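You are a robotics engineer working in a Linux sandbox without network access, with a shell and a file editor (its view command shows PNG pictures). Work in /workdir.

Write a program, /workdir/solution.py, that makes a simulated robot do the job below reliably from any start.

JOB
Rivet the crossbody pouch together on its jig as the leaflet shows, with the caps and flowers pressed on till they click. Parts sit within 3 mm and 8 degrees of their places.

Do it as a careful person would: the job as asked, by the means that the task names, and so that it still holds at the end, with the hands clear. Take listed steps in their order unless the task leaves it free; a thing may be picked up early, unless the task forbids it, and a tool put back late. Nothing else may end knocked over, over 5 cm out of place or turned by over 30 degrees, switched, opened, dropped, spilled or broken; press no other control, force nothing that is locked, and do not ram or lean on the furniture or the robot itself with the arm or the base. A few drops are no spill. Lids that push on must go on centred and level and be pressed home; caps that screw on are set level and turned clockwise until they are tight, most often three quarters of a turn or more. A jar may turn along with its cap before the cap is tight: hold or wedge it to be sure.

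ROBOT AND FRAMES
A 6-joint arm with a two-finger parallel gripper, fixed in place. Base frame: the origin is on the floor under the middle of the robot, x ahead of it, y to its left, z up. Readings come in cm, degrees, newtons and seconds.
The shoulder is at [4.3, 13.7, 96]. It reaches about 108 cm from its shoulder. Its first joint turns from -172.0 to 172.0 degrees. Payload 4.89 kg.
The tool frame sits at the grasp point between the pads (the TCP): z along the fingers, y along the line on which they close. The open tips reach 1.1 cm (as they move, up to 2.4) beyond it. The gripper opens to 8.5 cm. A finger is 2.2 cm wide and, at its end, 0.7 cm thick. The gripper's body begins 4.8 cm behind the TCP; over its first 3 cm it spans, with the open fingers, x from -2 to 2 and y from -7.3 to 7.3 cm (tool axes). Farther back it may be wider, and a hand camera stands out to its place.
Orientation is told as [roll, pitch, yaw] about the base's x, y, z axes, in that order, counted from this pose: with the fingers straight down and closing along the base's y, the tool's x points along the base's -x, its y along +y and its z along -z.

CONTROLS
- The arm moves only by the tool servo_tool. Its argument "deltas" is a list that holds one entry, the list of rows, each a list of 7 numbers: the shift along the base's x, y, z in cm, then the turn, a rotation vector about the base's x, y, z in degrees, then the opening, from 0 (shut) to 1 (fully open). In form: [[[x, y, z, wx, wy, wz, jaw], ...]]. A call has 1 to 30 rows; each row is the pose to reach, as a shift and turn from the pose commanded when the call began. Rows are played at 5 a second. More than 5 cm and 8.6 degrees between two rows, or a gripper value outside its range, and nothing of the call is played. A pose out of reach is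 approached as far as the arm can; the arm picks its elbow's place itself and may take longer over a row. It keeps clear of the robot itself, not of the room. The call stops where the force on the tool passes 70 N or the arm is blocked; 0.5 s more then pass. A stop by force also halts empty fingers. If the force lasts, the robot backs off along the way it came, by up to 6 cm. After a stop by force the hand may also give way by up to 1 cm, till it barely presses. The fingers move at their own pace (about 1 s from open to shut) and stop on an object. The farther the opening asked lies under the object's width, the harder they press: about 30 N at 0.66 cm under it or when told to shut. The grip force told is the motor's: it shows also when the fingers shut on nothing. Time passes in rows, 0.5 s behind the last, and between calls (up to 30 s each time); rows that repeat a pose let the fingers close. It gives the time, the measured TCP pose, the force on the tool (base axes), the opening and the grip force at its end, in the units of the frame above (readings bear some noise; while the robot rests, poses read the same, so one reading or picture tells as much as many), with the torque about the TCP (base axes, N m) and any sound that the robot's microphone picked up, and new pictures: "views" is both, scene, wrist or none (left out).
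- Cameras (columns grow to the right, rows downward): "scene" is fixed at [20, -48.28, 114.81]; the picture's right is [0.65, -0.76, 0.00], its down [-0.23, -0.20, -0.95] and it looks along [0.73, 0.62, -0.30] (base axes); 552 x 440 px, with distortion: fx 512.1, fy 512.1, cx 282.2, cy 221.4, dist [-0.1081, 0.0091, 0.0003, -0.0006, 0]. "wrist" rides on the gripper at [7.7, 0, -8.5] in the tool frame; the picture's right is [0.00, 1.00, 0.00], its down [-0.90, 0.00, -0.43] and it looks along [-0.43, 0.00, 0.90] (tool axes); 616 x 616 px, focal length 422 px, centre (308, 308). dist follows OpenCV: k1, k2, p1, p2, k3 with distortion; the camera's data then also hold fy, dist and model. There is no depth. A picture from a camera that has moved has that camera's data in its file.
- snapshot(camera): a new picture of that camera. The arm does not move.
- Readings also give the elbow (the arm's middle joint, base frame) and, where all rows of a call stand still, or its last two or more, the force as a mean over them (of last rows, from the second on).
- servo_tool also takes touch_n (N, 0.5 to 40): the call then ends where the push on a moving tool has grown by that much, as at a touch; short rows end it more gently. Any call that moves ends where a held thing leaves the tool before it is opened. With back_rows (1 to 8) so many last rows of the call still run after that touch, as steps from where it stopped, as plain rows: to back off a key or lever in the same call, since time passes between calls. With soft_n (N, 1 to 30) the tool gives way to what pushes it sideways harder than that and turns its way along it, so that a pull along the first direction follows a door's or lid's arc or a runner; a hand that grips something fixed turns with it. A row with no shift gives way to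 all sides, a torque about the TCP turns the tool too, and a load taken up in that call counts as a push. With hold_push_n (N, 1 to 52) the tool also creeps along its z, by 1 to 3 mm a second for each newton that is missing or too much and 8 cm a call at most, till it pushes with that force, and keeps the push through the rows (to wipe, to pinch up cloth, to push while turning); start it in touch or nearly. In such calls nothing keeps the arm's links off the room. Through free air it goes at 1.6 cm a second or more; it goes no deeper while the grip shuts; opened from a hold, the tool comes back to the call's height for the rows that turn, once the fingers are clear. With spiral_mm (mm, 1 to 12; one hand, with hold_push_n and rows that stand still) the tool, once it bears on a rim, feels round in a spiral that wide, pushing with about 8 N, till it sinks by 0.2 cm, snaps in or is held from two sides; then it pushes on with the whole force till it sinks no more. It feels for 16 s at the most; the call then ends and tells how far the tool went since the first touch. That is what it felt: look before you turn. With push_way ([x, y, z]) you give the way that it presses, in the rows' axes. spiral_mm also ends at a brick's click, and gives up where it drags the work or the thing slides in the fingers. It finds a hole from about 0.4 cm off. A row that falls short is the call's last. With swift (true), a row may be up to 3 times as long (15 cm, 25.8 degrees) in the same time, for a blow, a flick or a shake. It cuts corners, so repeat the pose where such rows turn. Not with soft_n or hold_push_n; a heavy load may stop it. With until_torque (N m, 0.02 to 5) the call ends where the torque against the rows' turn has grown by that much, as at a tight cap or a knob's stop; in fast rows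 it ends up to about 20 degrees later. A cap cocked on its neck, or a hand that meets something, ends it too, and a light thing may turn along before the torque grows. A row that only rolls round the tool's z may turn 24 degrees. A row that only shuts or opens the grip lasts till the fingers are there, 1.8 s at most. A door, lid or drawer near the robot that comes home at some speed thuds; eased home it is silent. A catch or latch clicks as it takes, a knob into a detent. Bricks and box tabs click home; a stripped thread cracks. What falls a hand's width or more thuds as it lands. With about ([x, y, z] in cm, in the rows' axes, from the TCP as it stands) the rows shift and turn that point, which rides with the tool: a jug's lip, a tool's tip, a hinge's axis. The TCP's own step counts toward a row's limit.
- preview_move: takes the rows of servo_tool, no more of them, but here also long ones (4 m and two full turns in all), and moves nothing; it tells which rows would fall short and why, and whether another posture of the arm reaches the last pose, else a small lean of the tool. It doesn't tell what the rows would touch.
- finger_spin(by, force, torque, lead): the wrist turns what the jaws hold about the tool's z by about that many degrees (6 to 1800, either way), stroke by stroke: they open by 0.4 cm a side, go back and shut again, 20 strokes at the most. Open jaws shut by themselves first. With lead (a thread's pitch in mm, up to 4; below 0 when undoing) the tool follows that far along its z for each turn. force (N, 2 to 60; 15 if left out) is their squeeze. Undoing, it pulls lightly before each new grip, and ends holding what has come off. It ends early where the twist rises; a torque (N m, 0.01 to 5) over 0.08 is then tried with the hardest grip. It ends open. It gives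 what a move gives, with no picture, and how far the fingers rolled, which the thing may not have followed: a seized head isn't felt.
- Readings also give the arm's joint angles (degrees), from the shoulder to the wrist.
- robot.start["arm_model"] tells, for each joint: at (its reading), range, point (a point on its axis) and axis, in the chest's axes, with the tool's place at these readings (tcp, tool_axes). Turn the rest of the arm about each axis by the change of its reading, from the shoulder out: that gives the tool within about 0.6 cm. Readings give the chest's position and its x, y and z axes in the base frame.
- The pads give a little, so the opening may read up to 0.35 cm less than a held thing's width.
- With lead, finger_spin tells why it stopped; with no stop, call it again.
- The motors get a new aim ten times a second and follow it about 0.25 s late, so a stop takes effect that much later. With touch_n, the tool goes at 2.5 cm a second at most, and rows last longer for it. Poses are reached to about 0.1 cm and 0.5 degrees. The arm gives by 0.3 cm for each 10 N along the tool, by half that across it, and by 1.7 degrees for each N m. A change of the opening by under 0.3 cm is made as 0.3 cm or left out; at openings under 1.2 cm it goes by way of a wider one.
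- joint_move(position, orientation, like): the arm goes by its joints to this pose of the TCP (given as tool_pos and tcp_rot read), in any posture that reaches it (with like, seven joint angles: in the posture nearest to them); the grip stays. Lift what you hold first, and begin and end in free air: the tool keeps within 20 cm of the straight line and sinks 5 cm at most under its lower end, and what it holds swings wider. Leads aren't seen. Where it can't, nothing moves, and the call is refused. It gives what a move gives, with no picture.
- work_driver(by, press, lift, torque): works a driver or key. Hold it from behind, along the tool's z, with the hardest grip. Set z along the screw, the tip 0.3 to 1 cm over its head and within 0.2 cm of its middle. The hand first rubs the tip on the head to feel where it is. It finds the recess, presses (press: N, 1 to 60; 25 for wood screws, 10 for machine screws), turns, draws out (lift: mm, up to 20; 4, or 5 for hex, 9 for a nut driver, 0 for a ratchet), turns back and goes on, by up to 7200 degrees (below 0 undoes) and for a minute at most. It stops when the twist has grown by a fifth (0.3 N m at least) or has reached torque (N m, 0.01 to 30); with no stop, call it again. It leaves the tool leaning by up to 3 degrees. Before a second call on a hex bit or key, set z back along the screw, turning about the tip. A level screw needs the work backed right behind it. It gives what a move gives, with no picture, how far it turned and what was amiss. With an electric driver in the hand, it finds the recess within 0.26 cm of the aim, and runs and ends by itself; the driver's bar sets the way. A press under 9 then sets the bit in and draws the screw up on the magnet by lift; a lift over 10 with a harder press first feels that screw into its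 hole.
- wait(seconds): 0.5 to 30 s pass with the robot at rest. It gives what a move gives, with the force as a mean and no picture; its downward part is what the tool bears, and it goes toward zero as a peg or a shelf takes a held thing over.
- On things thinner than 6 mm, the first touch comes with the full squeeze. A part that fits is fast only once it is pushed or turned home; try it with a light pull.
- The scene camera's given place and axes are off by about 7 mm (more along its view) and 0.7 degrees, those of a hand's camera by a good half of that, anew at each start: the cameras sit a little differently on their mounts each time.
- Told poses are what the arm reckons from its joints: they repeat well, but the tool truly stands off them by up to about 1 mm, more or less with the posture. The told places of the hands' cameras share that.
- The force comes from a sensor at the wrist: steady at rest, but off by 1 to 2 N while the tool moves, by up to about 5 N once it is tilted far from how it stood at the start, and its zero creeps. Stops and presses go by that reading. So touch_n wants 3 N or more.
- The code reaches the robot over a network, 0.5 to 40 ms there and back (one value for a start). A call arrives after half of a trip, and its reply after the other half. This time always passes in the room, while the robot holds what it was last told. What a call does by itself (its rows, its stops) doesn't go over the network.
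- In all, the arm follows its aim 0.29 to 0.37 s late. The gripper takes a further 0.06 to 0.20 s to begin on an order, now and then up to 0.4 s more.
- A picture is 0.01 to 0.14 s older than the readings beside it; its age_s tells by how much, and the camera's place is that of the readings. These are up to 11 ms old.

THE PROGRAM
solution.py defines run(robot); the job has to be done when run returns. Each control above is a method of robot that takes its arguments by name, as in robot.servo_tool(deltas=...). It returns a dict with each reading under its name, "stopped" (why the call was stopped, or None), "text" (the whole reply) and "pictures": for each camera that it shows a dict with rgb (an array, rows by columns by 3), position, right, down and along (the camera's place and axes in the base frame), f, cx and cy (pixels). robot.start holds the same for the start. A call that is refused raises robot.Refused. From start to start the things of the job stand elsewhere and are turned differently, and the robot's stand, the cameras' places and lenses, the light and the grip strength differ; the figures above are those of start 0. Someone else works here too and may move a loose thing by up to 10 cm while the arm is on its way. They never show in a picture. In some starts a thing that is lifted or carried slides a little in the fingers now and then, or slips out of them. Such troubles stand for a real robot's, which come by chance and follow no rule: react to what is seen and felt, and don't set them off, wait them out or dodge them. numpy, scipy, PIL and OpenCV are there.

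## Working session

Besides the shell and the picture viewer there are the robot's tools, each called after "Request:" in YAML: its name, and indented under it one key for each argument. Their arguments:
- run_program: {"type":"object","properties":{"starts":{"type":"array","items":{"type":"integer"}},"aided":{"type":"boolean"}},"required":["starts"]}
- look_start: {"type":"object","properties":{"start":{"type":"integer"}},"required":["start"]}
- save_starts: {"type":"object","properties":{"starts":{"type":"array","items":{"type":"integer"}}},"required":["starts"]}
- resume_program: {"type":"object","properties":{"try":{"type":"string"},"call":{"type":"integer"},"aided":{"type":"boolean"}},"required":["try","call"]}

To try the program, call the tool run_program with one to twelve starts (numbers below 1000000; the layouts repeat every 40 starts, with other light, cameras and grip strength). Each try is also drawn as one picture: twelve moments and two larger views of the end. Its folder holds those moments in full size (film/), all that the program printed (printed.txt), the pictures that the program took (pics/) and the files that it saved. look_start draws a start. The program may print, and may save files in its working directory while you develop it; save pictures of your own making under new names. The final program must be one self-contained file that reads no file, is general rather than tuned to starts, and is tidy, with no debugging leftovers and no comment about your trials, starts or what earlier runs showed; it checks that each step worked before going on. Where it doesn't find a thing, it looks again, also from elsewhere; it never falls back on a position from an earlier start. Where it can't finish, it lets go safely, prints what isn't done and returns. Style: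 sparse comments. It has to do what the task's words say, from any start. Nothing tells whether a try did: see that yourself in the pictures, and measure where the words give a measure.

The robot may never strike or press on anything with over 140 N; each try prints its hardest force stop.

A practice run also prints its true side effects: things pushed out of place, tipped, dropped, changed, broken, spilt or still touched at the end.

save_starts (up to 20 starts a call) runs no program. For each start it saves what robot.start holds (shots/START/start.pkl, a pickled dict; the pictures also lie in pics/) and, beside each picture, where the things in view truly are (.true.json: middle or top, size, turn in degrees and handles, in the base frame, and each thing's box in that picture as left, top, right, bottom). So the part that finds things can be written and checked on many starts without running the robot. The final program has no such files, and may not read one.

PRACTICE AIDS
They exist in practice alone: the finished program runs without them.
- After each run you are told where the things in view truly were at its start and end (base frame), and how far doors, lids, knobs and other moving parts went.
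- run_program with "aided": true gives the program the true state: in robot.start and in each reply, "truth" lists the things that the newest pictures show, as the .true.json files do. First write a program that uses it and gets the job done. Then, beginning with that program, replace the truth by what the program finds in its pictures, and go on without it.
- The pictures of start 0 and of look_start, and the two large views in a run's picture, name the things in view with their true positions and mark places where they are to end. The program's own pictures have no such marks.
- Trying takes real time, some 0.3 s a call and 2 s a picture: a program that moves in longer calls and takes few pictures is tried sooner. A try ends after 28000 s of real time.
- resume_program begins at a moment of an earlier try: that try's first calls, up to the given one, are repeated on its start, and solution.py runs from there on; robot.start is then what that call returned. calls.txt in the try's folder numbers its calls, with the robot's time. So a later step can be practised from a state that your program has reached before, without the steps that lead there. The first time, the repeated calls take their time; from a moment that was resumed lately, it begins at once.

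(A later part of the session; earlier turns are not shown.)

View /tmp/m_scene0.png

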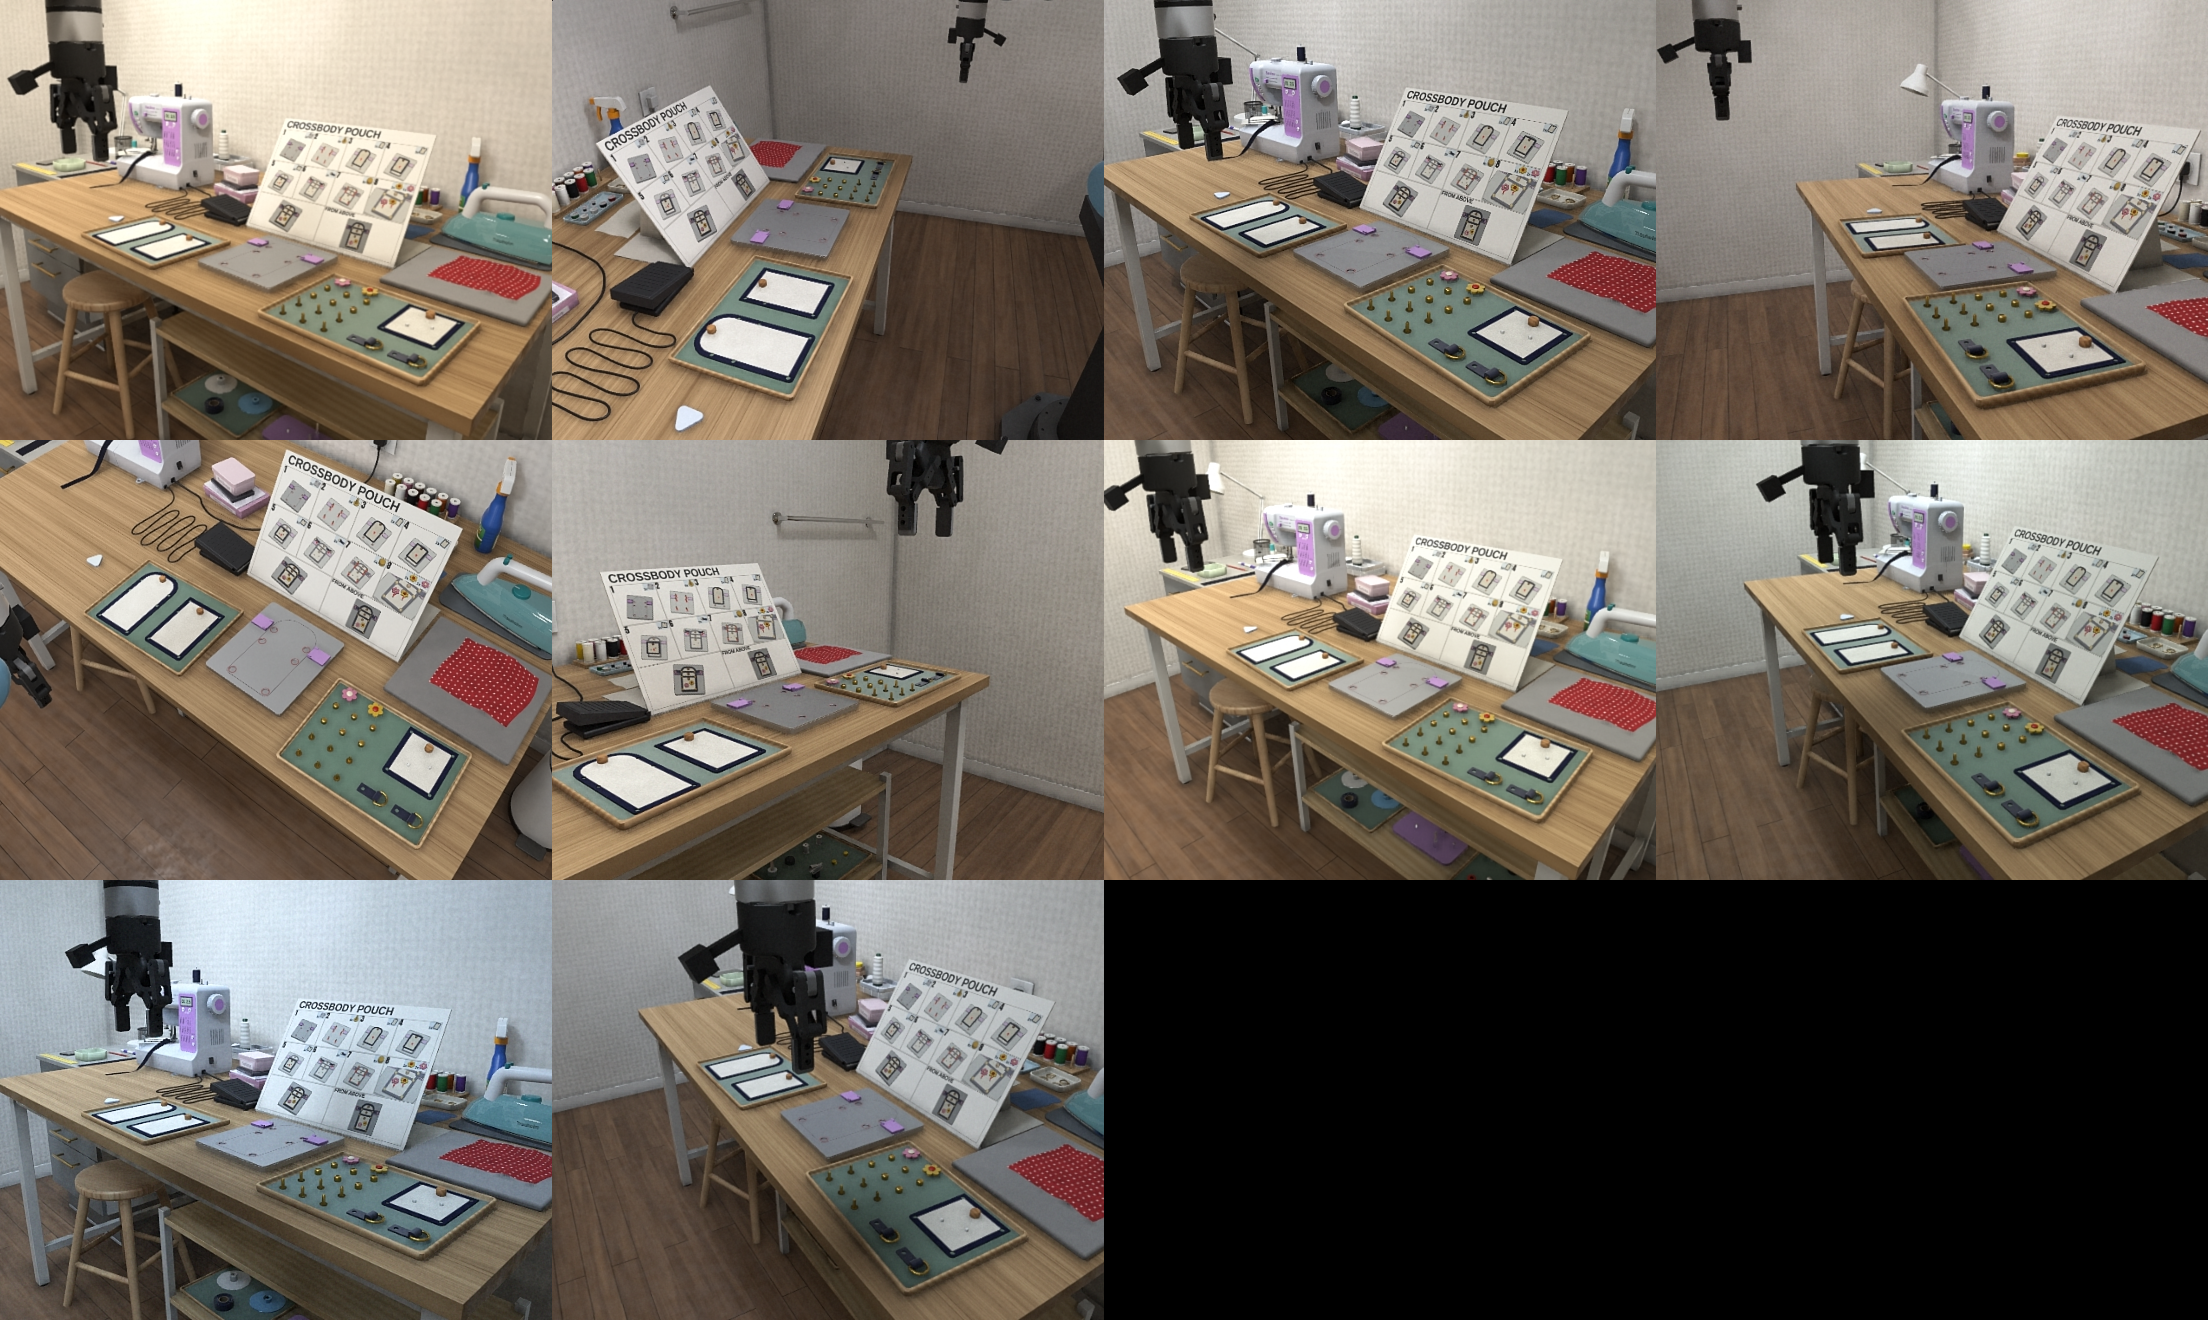

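View /tmp/m_wrist0.png

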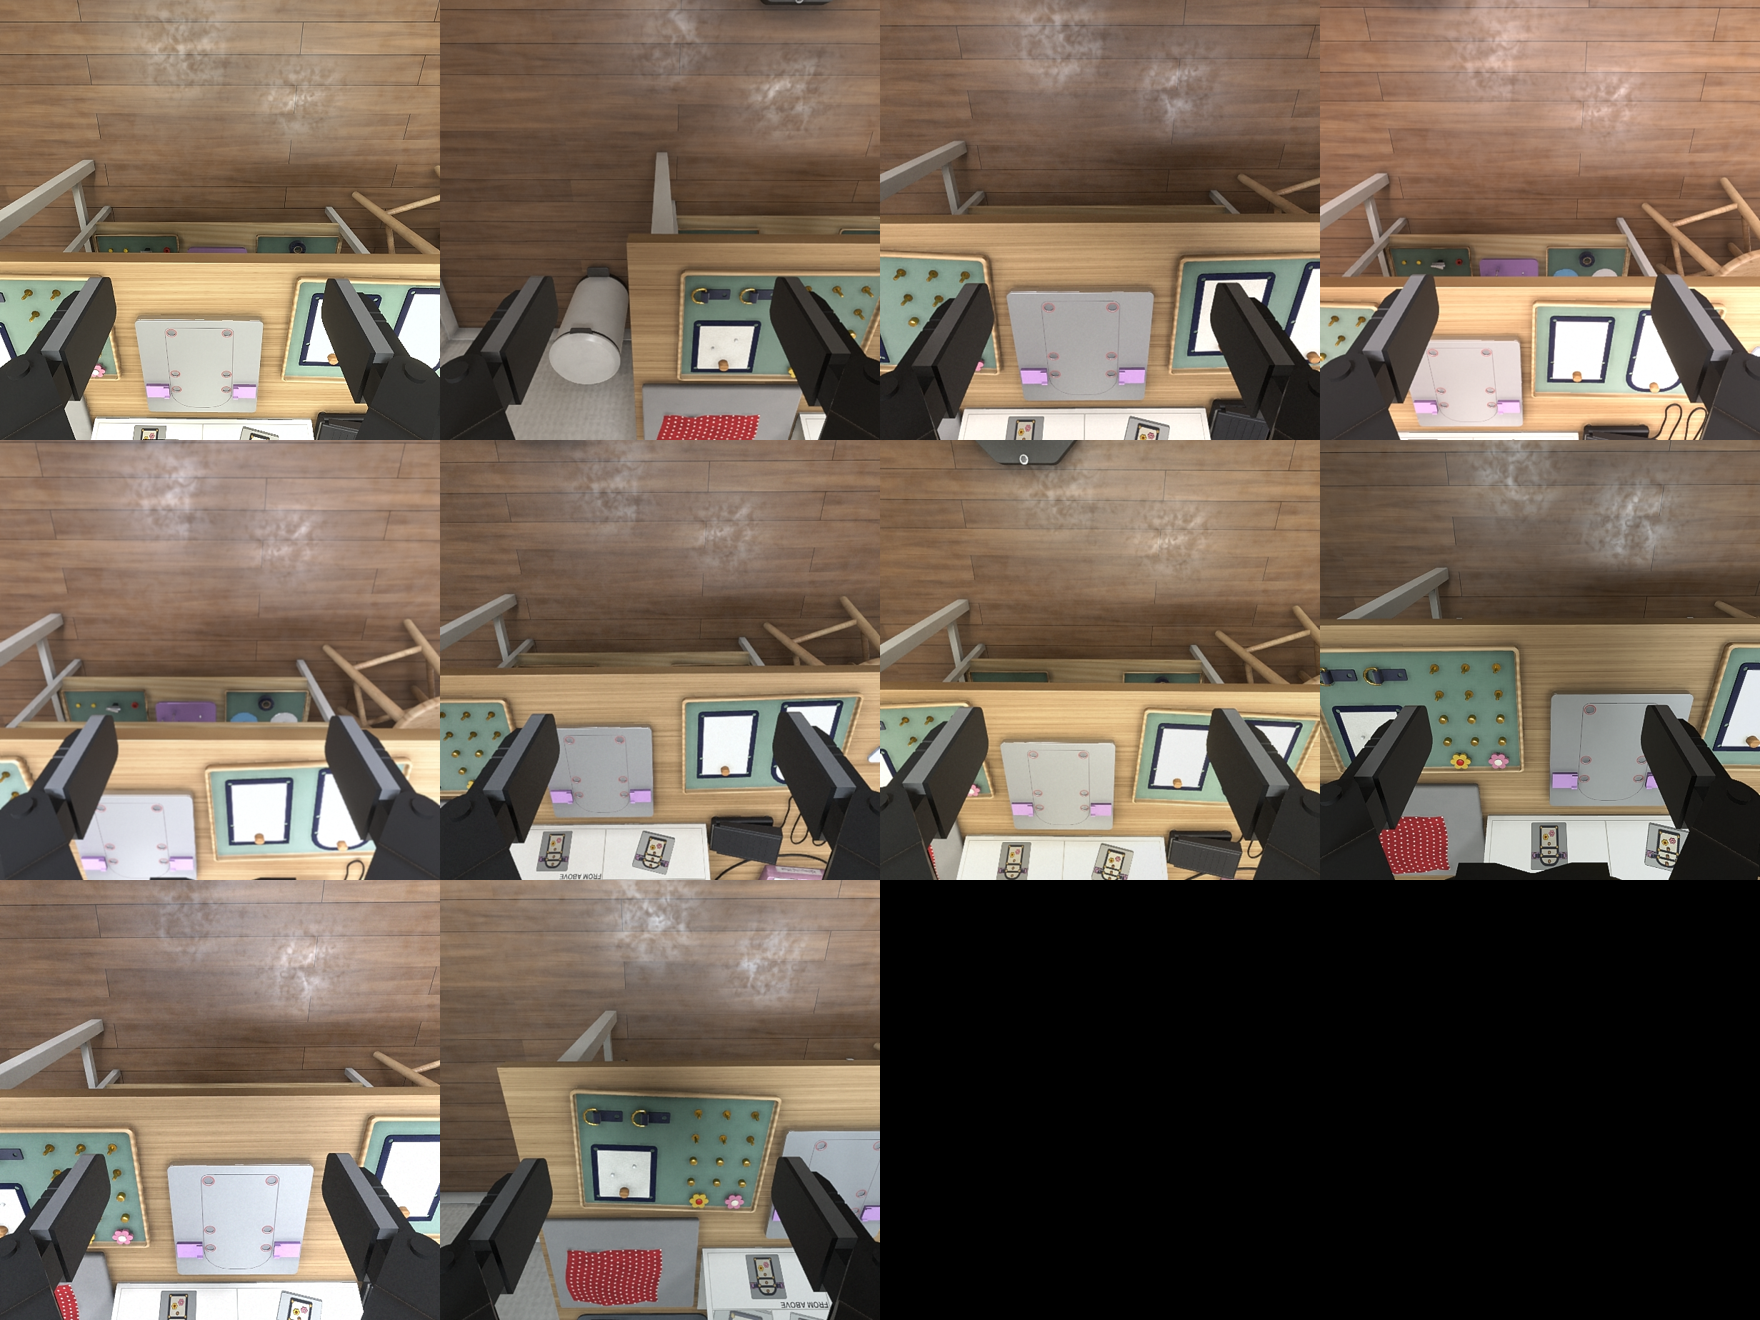

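```bash
cd /workdir; cat > lib0.py <<'E'
import numpy as np, cv2, json, pickle
from scipy.spatial.transform import Rotation as Rot
R0=np.diag([-1.,1,-1])
def rot_of(rpy): return Rot.from_euler('xyz',rpy,degrees=True)
class Arm:
    def __init__(s,robot):
        s.r=robot; s.last=robot.start
        s.p=np.array(robot.start['tool_pos'],float); s.R=rot_of(robot.start['tcp_rot']); s.jaw=1.0; s.n=0
    def go(s,p=None,rpy=None,jaw=None,step=4.0,hold=1,**kw):
        p=s.p if p is None else np.array(p,float)
        R=s.R if rpy is None else rot_of(rpy)
        if jaw is not None: s.jaw=jaw
        d=p-s.p; w=(R*s.R.inv()).as_rotvec(degrees=True)
        n=max(1,int(np.ceil(max(np.linalg.norm(d)/step,np.linalg.norm(w)/8))))
        rows=[[*(d*min(i,n)/n),*(w*min(i,n)/n),s.jaw] for i in range(1,n+1+hold)]
        rows=[[float(v) for v in r] for r in rows]
        s.last=s.r.servo_tool(deltas=[rows],**kw)
        s.p,s.R=p,R
        if s.last['stopped']:
            s.p=np.array(s.last['tool_pos'],float)
        return s.last
    def pic(s,name,cam='wrist'):
        o=s.r.snapshot(camera=cam)
        pc=dict(o['pictures'][cam]); pc['tool_pos']=s.last['tool_pos']; pc['tcp_rot']=s.last['tcp_rot']; pc['truth']=o.get('truth'); pc['width']=s.last['gripper_width']
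        pickle.dump(pc,open(name+'.pkl','wb'))
        cv2.imwrite(name+'.png',pc['rgb'][:,:,::-1])
        return pc
E
cat lib0.py > solution.py; cat >> solution.py <<'E'
def run(robot):
    a=Arm(robot)
    J=np.array([79.,20.,76.])
    print(robot.start.get('truth'))
    for name,p,rpy in [('leaf',[84,20,100],[0,-30,0]),('leafL1',[93,29,98],[0,-30,0]),('leafR1',[93,11,98],[0,-30,0]),('leafR2',[89,11,92],[0,-30,0]),('leafL2',[89,29,92],[0,-30,0]),
                       ('jig',[82,20,90],[0,0,0]),('jigv',[78,20,92],[0,25,0]),('trayR',[80,-12,92],[0,25,0]),('trayRa',[82,-5,83],[0,0,0]),('trayRb',[80,-19,83],[0,0,0]),('trayRc',[90,-20,83],[0,0,0]),('trayRd',[92,-4,83],[0,0,0]),('trayL',[80,45,92],[0,25,0]),('trayLa',[88,39,85],[0,0,0]),('trayLb',[88,52,85],[0,0,0])]:
        o=a.go(p,rpy)
        print(name,o['text'])
        pc=a.pic(name)
        print(pc['truth'])
E
```

```text
(no output)
```

Request:
run_program:
  starts: [0]
  aided: true

```text
start 0: the program ran to its end; ended at 28 s after 30 calls; force stops 0; side effects: none; picture: runs/004_start0/film.png
truly, at the start (base frame, cm): rivet post middle [78.1, -0.6, 76.3], turned -90.0 degrees; rivet post middle [78.1, -4.8, 76.3], turned -90.0 degrees; rivet post middle [78.0, -9.0, 76.3], turned -90.0 degrees; rivet post middle [82.3, -0.7, 76.3], turned -90.0 degrees; rivet post middle [82.3, -4.9, 76.3], turned -90.0 degrees; rivet post middle [82.2, -9.0, 76.3], turned -90.0 degrees; back panel middle [86.5, 52.6, 76.2], turned -91.0 degrees; tall pocket middle [85.7, 38.7, 76.2], turned -91.0 degrees; short pocket middle [89.7, -20.0, 76.2], turned -90.0 degrees; strap tab middle [79.0, -16.0, 76.0], turned -90.0 degrees; strap tab middle [79.0, -23.0, 76.0], turned -90.0 degrees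; rivet cap middle [86.5, -0.7, 76.0], turned -90.0 degrees; rivet cap middle [86.5, -4.9, 76.0], turned -90.0 degrees; rivet cap middle [86.4, -9.1, 76.0], turned -90.0 degrees; rivet cap middle [90.7, -0.7, 76.0], turned -90.0 degrees; rivet cap middle [90.7, -4.9, 76.0], turned -90.0 degrees
truly, at the end (base frame, cm): rivet post middle [78.1, -0.6, 76.3], turned -90.0 degrees; rivet post middle [78.1, -4.8, 76.3], turned -90.0 degrees; rivet post middle [78.0, -9.0, 76.3], turned -90.0 degrees; rivet post middle [82.3, -0.7, 76.3], turned -90.0 degrees; rivet post middle [82.3, -4.9, 76.3], turned -90.0 degrees; rivet post middle [82.2, -9.0, 76.3], turned -90.0 degrees; back panel middle [86.5, 52.6, 76.2], turned -91.0 degrees; tall pocket middle [85.7, 38.7, 76.2], turned -91.0 degrees; short pocket middle [89.7, -20.0, 76.2], turned -90.0 degrees; strap tab middle [79.0, -16.0, 76.0], turned -90.0 degrees; strap tab middle [79.0, -23.0, 76.0], turned -90.0 degrees; rivet cap middle [86.5, -0.7, 76.0], turned -90.0 degrees; rivet cap middle [86.5, -4.9, 76.0], turned -90.0 degrees; rivet cap middle [86.4, -9.1, 76.0], turned -90.0 degrees; rivet cap middle [90.7, -0.7, 76.0], turned -90.0 degrees; rivet cap middle [90.7, -4.9, 76.0], turned -90.0 degrees
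3, 82.36]
tcp_rot: [0.1, -7.4, 0.1]
contact_force: [0.2, 0.0, 0.4]
moment: [0.0, 0.06, 0.01]
gripper_width: 8.52
grasp_force: 0.1
joint angles: [16.2, 72.1, 0.0, 23.7, 102.9, 92.0, 16.0]
elbow: [44.59, 12.02, 109.09]
joints allow a turn about the tool's z of: [160.0, -190.0]
chest position: [0.0, 0.01, 95.99]
chest axes: [[1.0, 0.0002, 0.0], [-0.0002, 1.0, 0.0], [0.0, 0.0, 1.0]]
[{'name': 'rivet post', 'centre': [78.1, -0.6, 76.3], 'size': [1.2, 1.2, 1.7], 'yaw': -90.0, 'tilt': 0, 'foot_top_z': [75.5, 77.2]}, {'name': 'rivet post', 'centre': [78.1, -4.8, 76.3], 'size': [1.2, 1.2, 1.7], 'yaw': -90.0, 'tilt': 0, 'foot_top_z': [75.5, 77.2]}, {'name': 'rivet post', 'centre': [78.0, -9.0, 76.3], 'size': [1.2, 1.2, 1.7], 'yaw': -90.0, 'tilt': 0, 'foot_top_z': [75.5, 77.2]}, {'name': 'rivet post', 'centre': [82.3, -0.7, 76.3], 'size': [1.2, 1.2, 1.7], 'yaw': -90.0, 'tilt': 0, 'foot_top_z': [75.5, 77.2]}, {'name': 'rivet post', 'centre': [82.3, -4.9, 76.3], 'size': [1.2, 1.2, 1.7], 'yaw': -90.0, 'tilt': 0, 'foot_top_z': [75.5, 77.2]}, {'name': 'rivet post', 'centre': [82.2, -9.0, 76.3], 'size': [1.2, 1.2, 1.7], 'yaw': -90.0, 'tilt': 0, 'foot_top_z': [75.5, 77.2]}, {'name': 'back panel', 'centre': [86.5, 52.6, 76.2], 'size': [10.4, 19.2, 1.3], 'yaw': -91.0, 'tilt': 0, 'foot_top_z': [75.5, 76.8]}, {'name': 'tall pocket', 'centre': [85.7, 38.7, 76.2], 'size': [10.4, 15.4, 1.3], 'yaw': -91.0, 'tilt': 0, 'foot_top_z': [75.5, 76.8]}, {'name': 'short pocket', 'centre': [89.7, -20.0, 76.2], 'size': [10.4, 11.4, 1.3], 'yaw': -90.0, 'tilt': 0, 'foot_top_z': [75.5, 76.8]}, {'name': 'strap tab', 'centre': [79.0, -16.0, 76.0], 'size': [5.9, 3.1, 1.1], 'yaw': -90.0, 'tilt': 0, 'foot_top_z': [75.5, 76.5]}, {'name': 'strap tab', 'centre': [79.0, -23.0, 76.0], 'size': [5.9, 3.1, 1.1], 'yaw': -90.0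, 'tilt': 0, 'foot_top_z': [75.5, 76.5]}, {'name': 'rivet cap', 'centre': [86.5, -0.7, 76.0], 'size': [1.2, 1.2, 1.0], 'yaw': -90.0, 'tilt': 0, 'foot_top_z': [75.5, 76.4]}, {'name': 'rivet cap', 'centre': [86.5, -4.9, 76.0], 'size': [1.2, 1.2, 1.0], 'yaw': -90.0, 'tilt': 0, 'foot_top_z': [75.5, 76.4]}, {'name': 'rivet cap', 'centre': [86.4, -9.1, 76.0], 'size': [1.2, 1.2, 1.0], 'yaw': -90.0, 'tilt': 0, 'foot_top_z': [75.5, 76.4]}, {'name': 'rivet cap', 'centre': [90.7, -0.7, 76.0], 'size': [1.2, 1.2, 1.0], 'yaw': -90.0, 'tilt': 0, 'foot_top_z': [75.5, 76.4]}, {'name': 'rivet cap', 'centre': [90.7, -4.9, 76.0], 'size': [1.2, 1.2, 1.0], 'yaw': -90.0, 'tilt': 0, 'foot_top_z': [75.5, 76.4]}]
```

```bash
cd /workdir; ls runs/004_start0 runs/004_start0/*/; grep -E "^(leaf|jig|tray)|tool_pos|tcp_rot|joint angles|reach|short" runs/004_start0/printed.txt | cut -c1-200 | grep -v "^\[" ; cat runs/004_start0/calls.txt | head
```

```text
runs/004_start0:
calls.txt
film
film.png
jig.pkl
jig.png
jigv.pkl
jigv.png
leaf.pkl
leaf.png
leafL1.pkl
leafL1.png
leafL2.pkl
leafL2.png
leafR1.pkl
leafR1.png
leafR2.pkl
leafR2.png
pics
printed.txt
solution.py
trayL.pkl
trayL.png
trayLa.pkl
trayLa.png
trayLb.pkl
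trayLb.png
trayR.pkl
trayR.png
trayRa.pkl
trayRa.png
trayRb.pkl
trayRb.png
trayRc.pkl
trayRc.png
trayRd.pkl
trayRd.png

runs/004_start0/film/:
00_0s.png
01_0s.png
02_6s.png
03_6s.png
04_12s.png
05_12s.png
06_18s.png
07_18s.png
08_24s.png
09_24s.png
10_28s.png
11_28s.png

runs/004_start0/pics/:
000_scene.json
000_scene.png
000_wrist.json
000_wrist.png
002_wrist.json
002_wrist.png
004_wrist.json
004_wrist.png
007_wrist.json
007_wrist.png
009_wrist.json
009_wrist.png
011_wrist.json
011_wrist.png
013_wrist.json
013_wrist.png
016_wrist.json
016_wrist.png
018_wrist.json
018_wrist.png
020_wrist.json
020_wrist.png
023_wrist.json
023_wrist.png
025_wrist.json
025_wrist.png
027_wrist.json
027_wrist.png
030_wrist.json
030_wrist.png
032_wrist.json
032_wrist.png
034_wrist.json
034_wrist.png
leaf time: 2.2
tool_pos: [84.03, 20.02, 100.0]
tcp_rot: [-0.1, -29.7, 0.0]
joint angles: [5.7, 32.8, 0.0, 80.6, 143.0, 92.9, 5.0]
leafL1 time: 3.9
tool_pos: [92.98, 29.05, 98.01]
tcp_rot: [-0.1, -29.7, 0.0]
joint angles: [11.6, 49.8, 0.0, 53.8, 132.8, 95.8, 10.1]
leafR1 time: 5.9
tool_pos: [93.03, 11.0, 98.01]
tcp_rot: [0.0, -29.9, -0.1]
joint angles: [-1.8, 42.9, 0.0, 66.6, 139.4, 89.1, -1.5]
leafR2 time: 7.1
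tool_pos: [89.03, 11.0, 92.0]
tcp_rot: [0.0, -30.0, 0.0]
joint angles: [-1.9, 41.4, 0.0, 79.1, 150.5, 89.1, -1.6]
leafL2 time: 8.9
tool_pos: [88.98, 29.0, 91.99]
tcp_rot: [-0.1, -29.9, 0.0]
joint angles: [12.2, 47.4, 0.0, 67.9, 144.6, 96.1, 10.7]
jig time: 10.6
tool_pos: [81.98, 20.03, 90.05]
tcp_rot: [0.2, 0.0, -0.1]
joint angles: [4.9, 45.0, 0.0, 62.6, 107.6, 89.8, 5.0]
jigv time: 12.2
tool_pos: [78.03, 20.0, 92.05]
tcp_rot: [0.1, 24.7, 0.0]
joint angles: [4.5, 56.0, 0.0, 36.4, 67.7, 88.0, 4.1]
trayR time: 14.9
tool_pos: [80.0, -12.02, 91.99]
tcp_rot: [0.0, 25.1, -0.1]
joint angles: [-17.2, 57.3, 0.0, 34.1, 67.2, 97.1, -15.5]
trayRa time: 16.5
tool_pos: [81.98, -4.96, 83.07]
tcp_rot: [-0.2, 0.1, -0.1]
joint angles: [-13.8, 45.7, 0.0, 72.4, 118.0, 90.3, -13.7]
trayRb time: 18.1
tool_pos: [79.95, -18.99, 82.99]
tcp_rot: [0.0, 0.0, -0.1]
joint angles: [-24.5, 45.9, 0.0, 72.0, 117.9, 90.0, -24.4]
trayRc time: 19.6
tool_pos: [90.0, -20.0, 83.01]
tcp_rot: [-0.1, 0.1, -0.1]
joint angles: [-22.3, 61.2, 0.0, 42.4, 103.5, 90.1, -22.2]
trayRd time: 21.4
tool_pos: [92.03, -3.95, 82.97]
tcp_rot: [-0.1, 0.1, -0.1]
joint angles: [-11.5, 60.8, 0.0, 43.4, 104.1, 90.1, -11.5]
trayL time: 24.2
tool_pos: [83.2, 30.84, 89.46]
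tcp_rot: [-0.1, 17.3, -0.1]
joint angles: [11.5, 74.7, 0.0, 3.2, 60.9, 86.7, 11.1]
out of reach, approached as far as the arm can: row 10 (row 10: joint 3 at its end (1 is at the shoulder); short by 3.0 cm and 2.0 degrees)
trayLa time: 25.9
tool_pos: [91.2, 24.76, 82.34]
tcp_rot: [0.1, -7.4, 0.1]
joint angles: [7.8, 61.2, 0.0, 45.7, 114.2, 90.8, 7.6]
trayLb time: 27.5
tool_pos: [91.2, 37.83, 82.36]
tcp_rot: [0.1, -7.4, 0.1]
joint angles: [16.2, 72.1, 0.0, 23.7, 102.9, 92.0, 16.0]
1 2.2 s servo_tool
2 2.2 s snapshot
3 3.9 s servo_tool
4 3.9 s snapshot
5 5.9 s servo_tool
6 5.9 s snapshot
7 7.1 s servo_tool
8 7.1 s snapshot
9 8.9 s servo_tool
10 8.9 s snapshot
```

View /workdir/runs/004_start0/film.png

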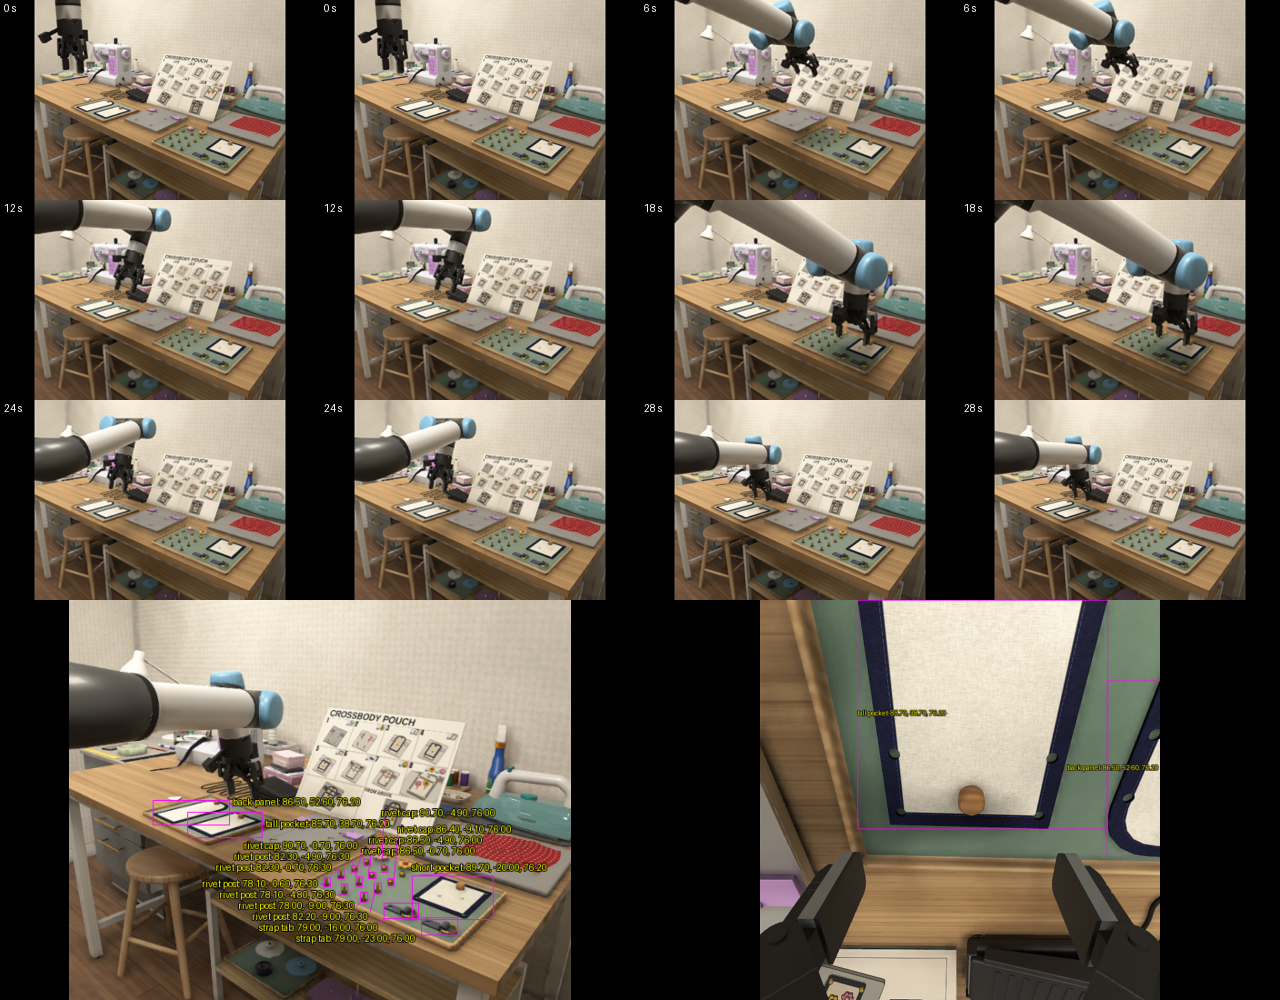

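```bash
cd /workdir/runs/004_start0; python3 -c "
from PIL import Image
M=Image.new('RGB',(1848,1232))
for i,n in enumerate(['leafL1','leaf','leafR1','leafL2','jig','leafR2']):
    M.paste(Image.open(n+'.png').rotate(180),((i%3)*616,(i//3)*616))
M.save('/tmp/a.png')
M=Image.new('RGB',(1848,1232))
for i,n in enumerate(['jigv','trayR','trayRa','trayRb','trayRc','trayRd']):
    M.paste(Image.open(n+'.png').rotate(180),((i%3)*616,(i//3)*616))
M.save('/tmp/b.png')
"
```

```text
(no output)
```

View /tmp/a.png

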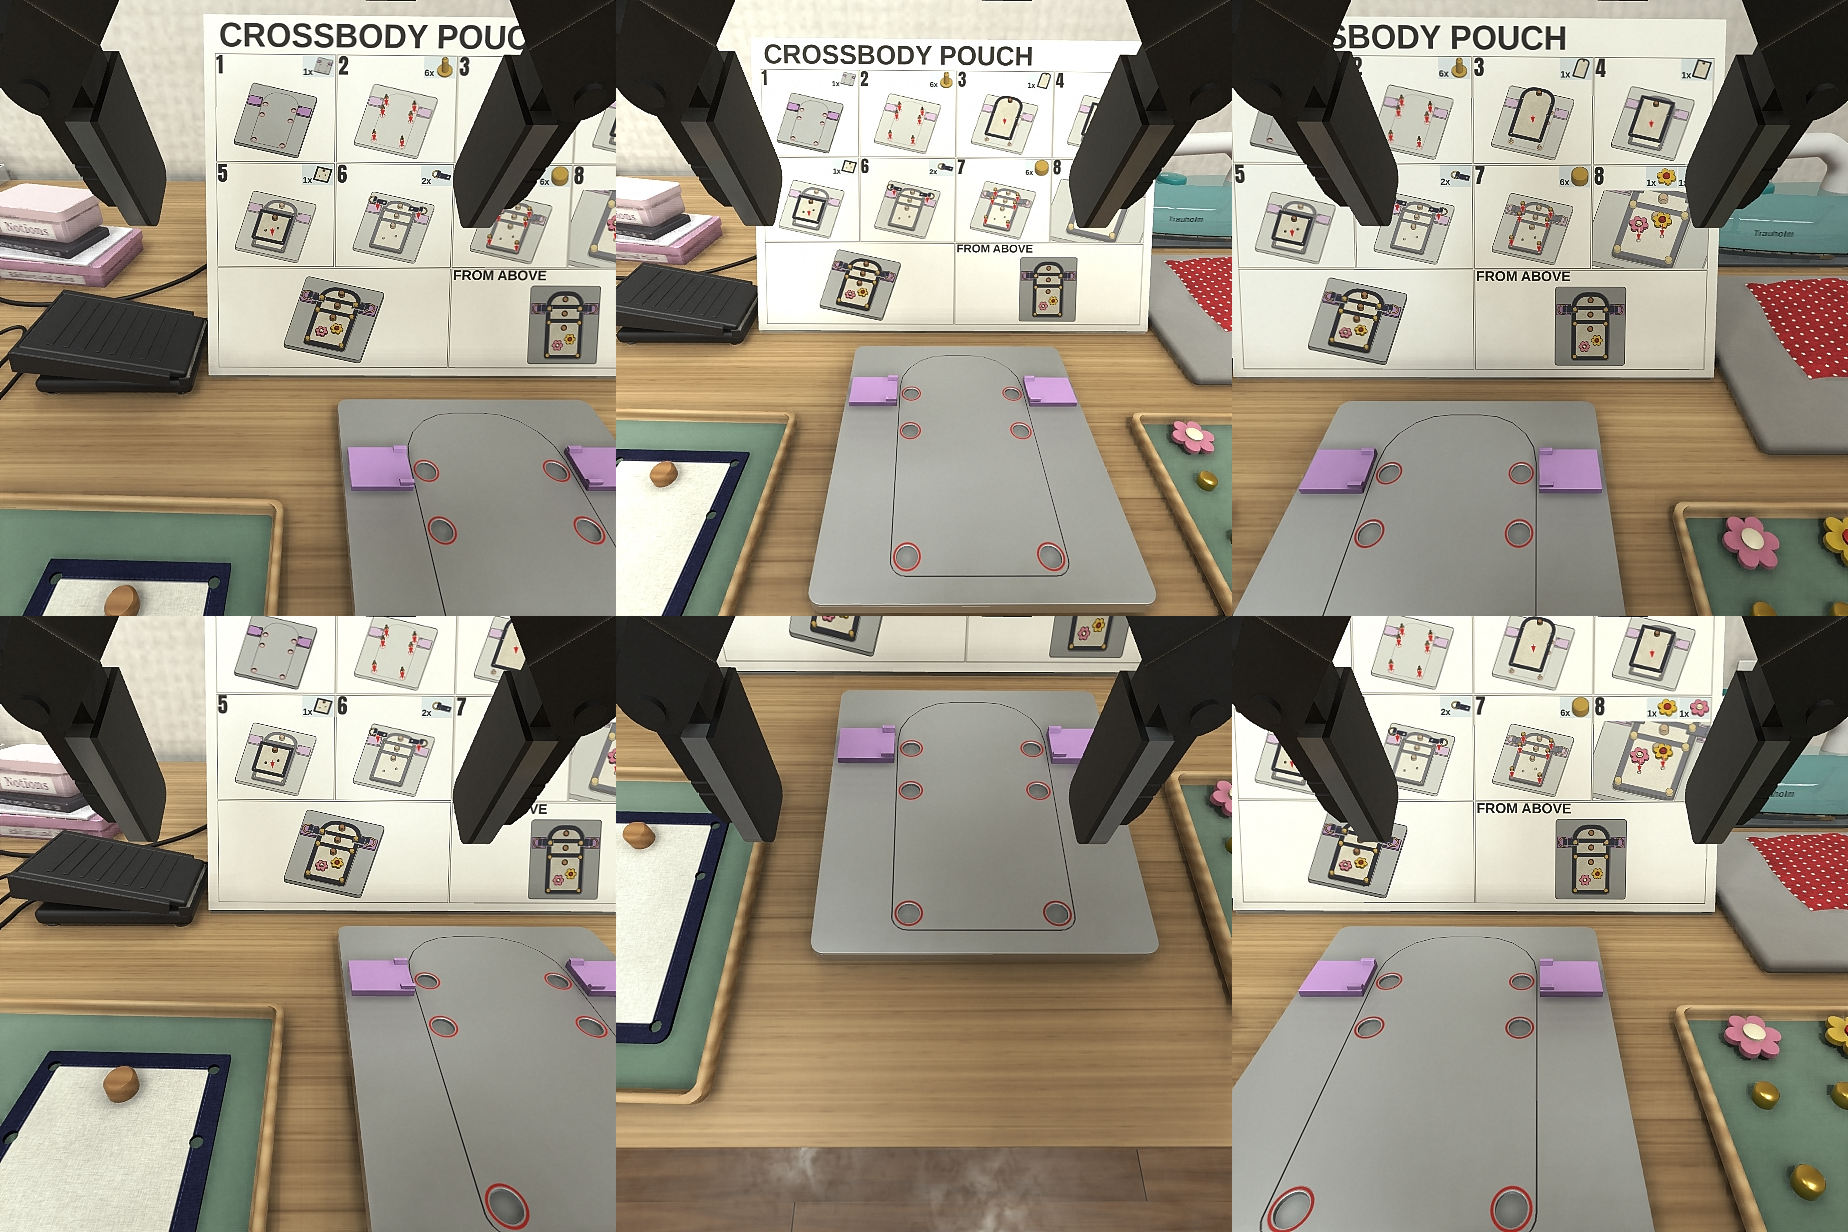

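View /tmp/b.png

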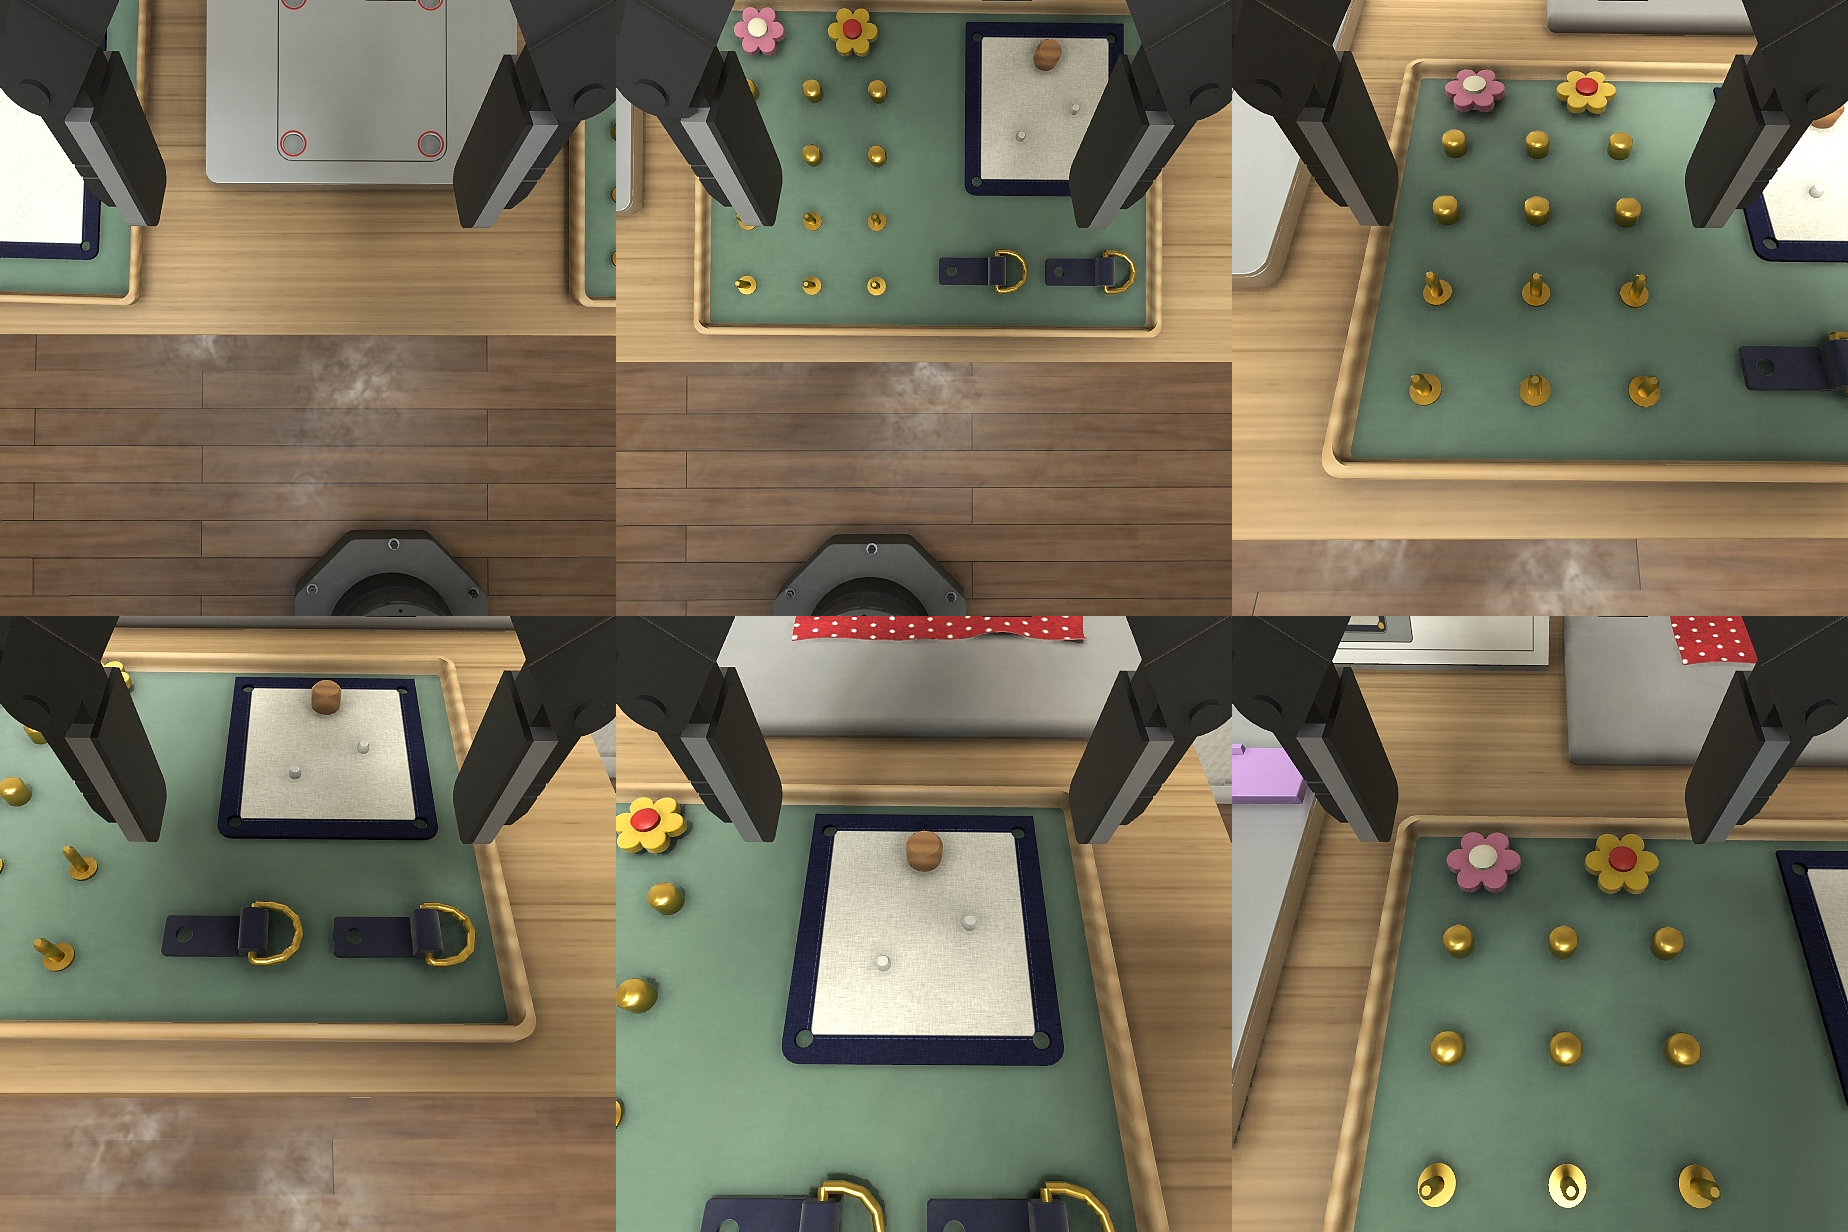

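```bash
cd /workdir/runs/004_start0; python3 -c "
from PIL import Image
M=Image.new('RGB',(1800,1200))
def c(n,box,pos,s=600):
    M.paste(Image.open(n+'.png').rotate(180).crop(box).resize((s,s),Image.LANCZOS),pos)
c('leafL2',(270,180,390,300),(0,0))
c('leafR2',(300,185,420,305),(600,0))
c('leafR2',(360,70,480,190),(1200,0))
c('leafL2',(335,70,455,190),(0,600))
c('leafL2',(335,320,455,440),(600,600))
c('leafR2',(290,320,410,440),(1200,600))
M.save('/tmp/a.png')
M=Image.new('RGB',(1800,1200))
c('trayRb',(155,240,315,400),(0,0))
c('trayRc',(240,200,400,360),(600,0))
c('trayRd',(200,200,360,360),(1200,0))
c('trayRa',(160,180,320,340),(0,600))
c('leafL2',(440,520,560,616),(600,600))
c('leafL2',(0,420,240,616),(1200,600))
M.save('/tmp/b.png')
"
```

```text
(no output)
```

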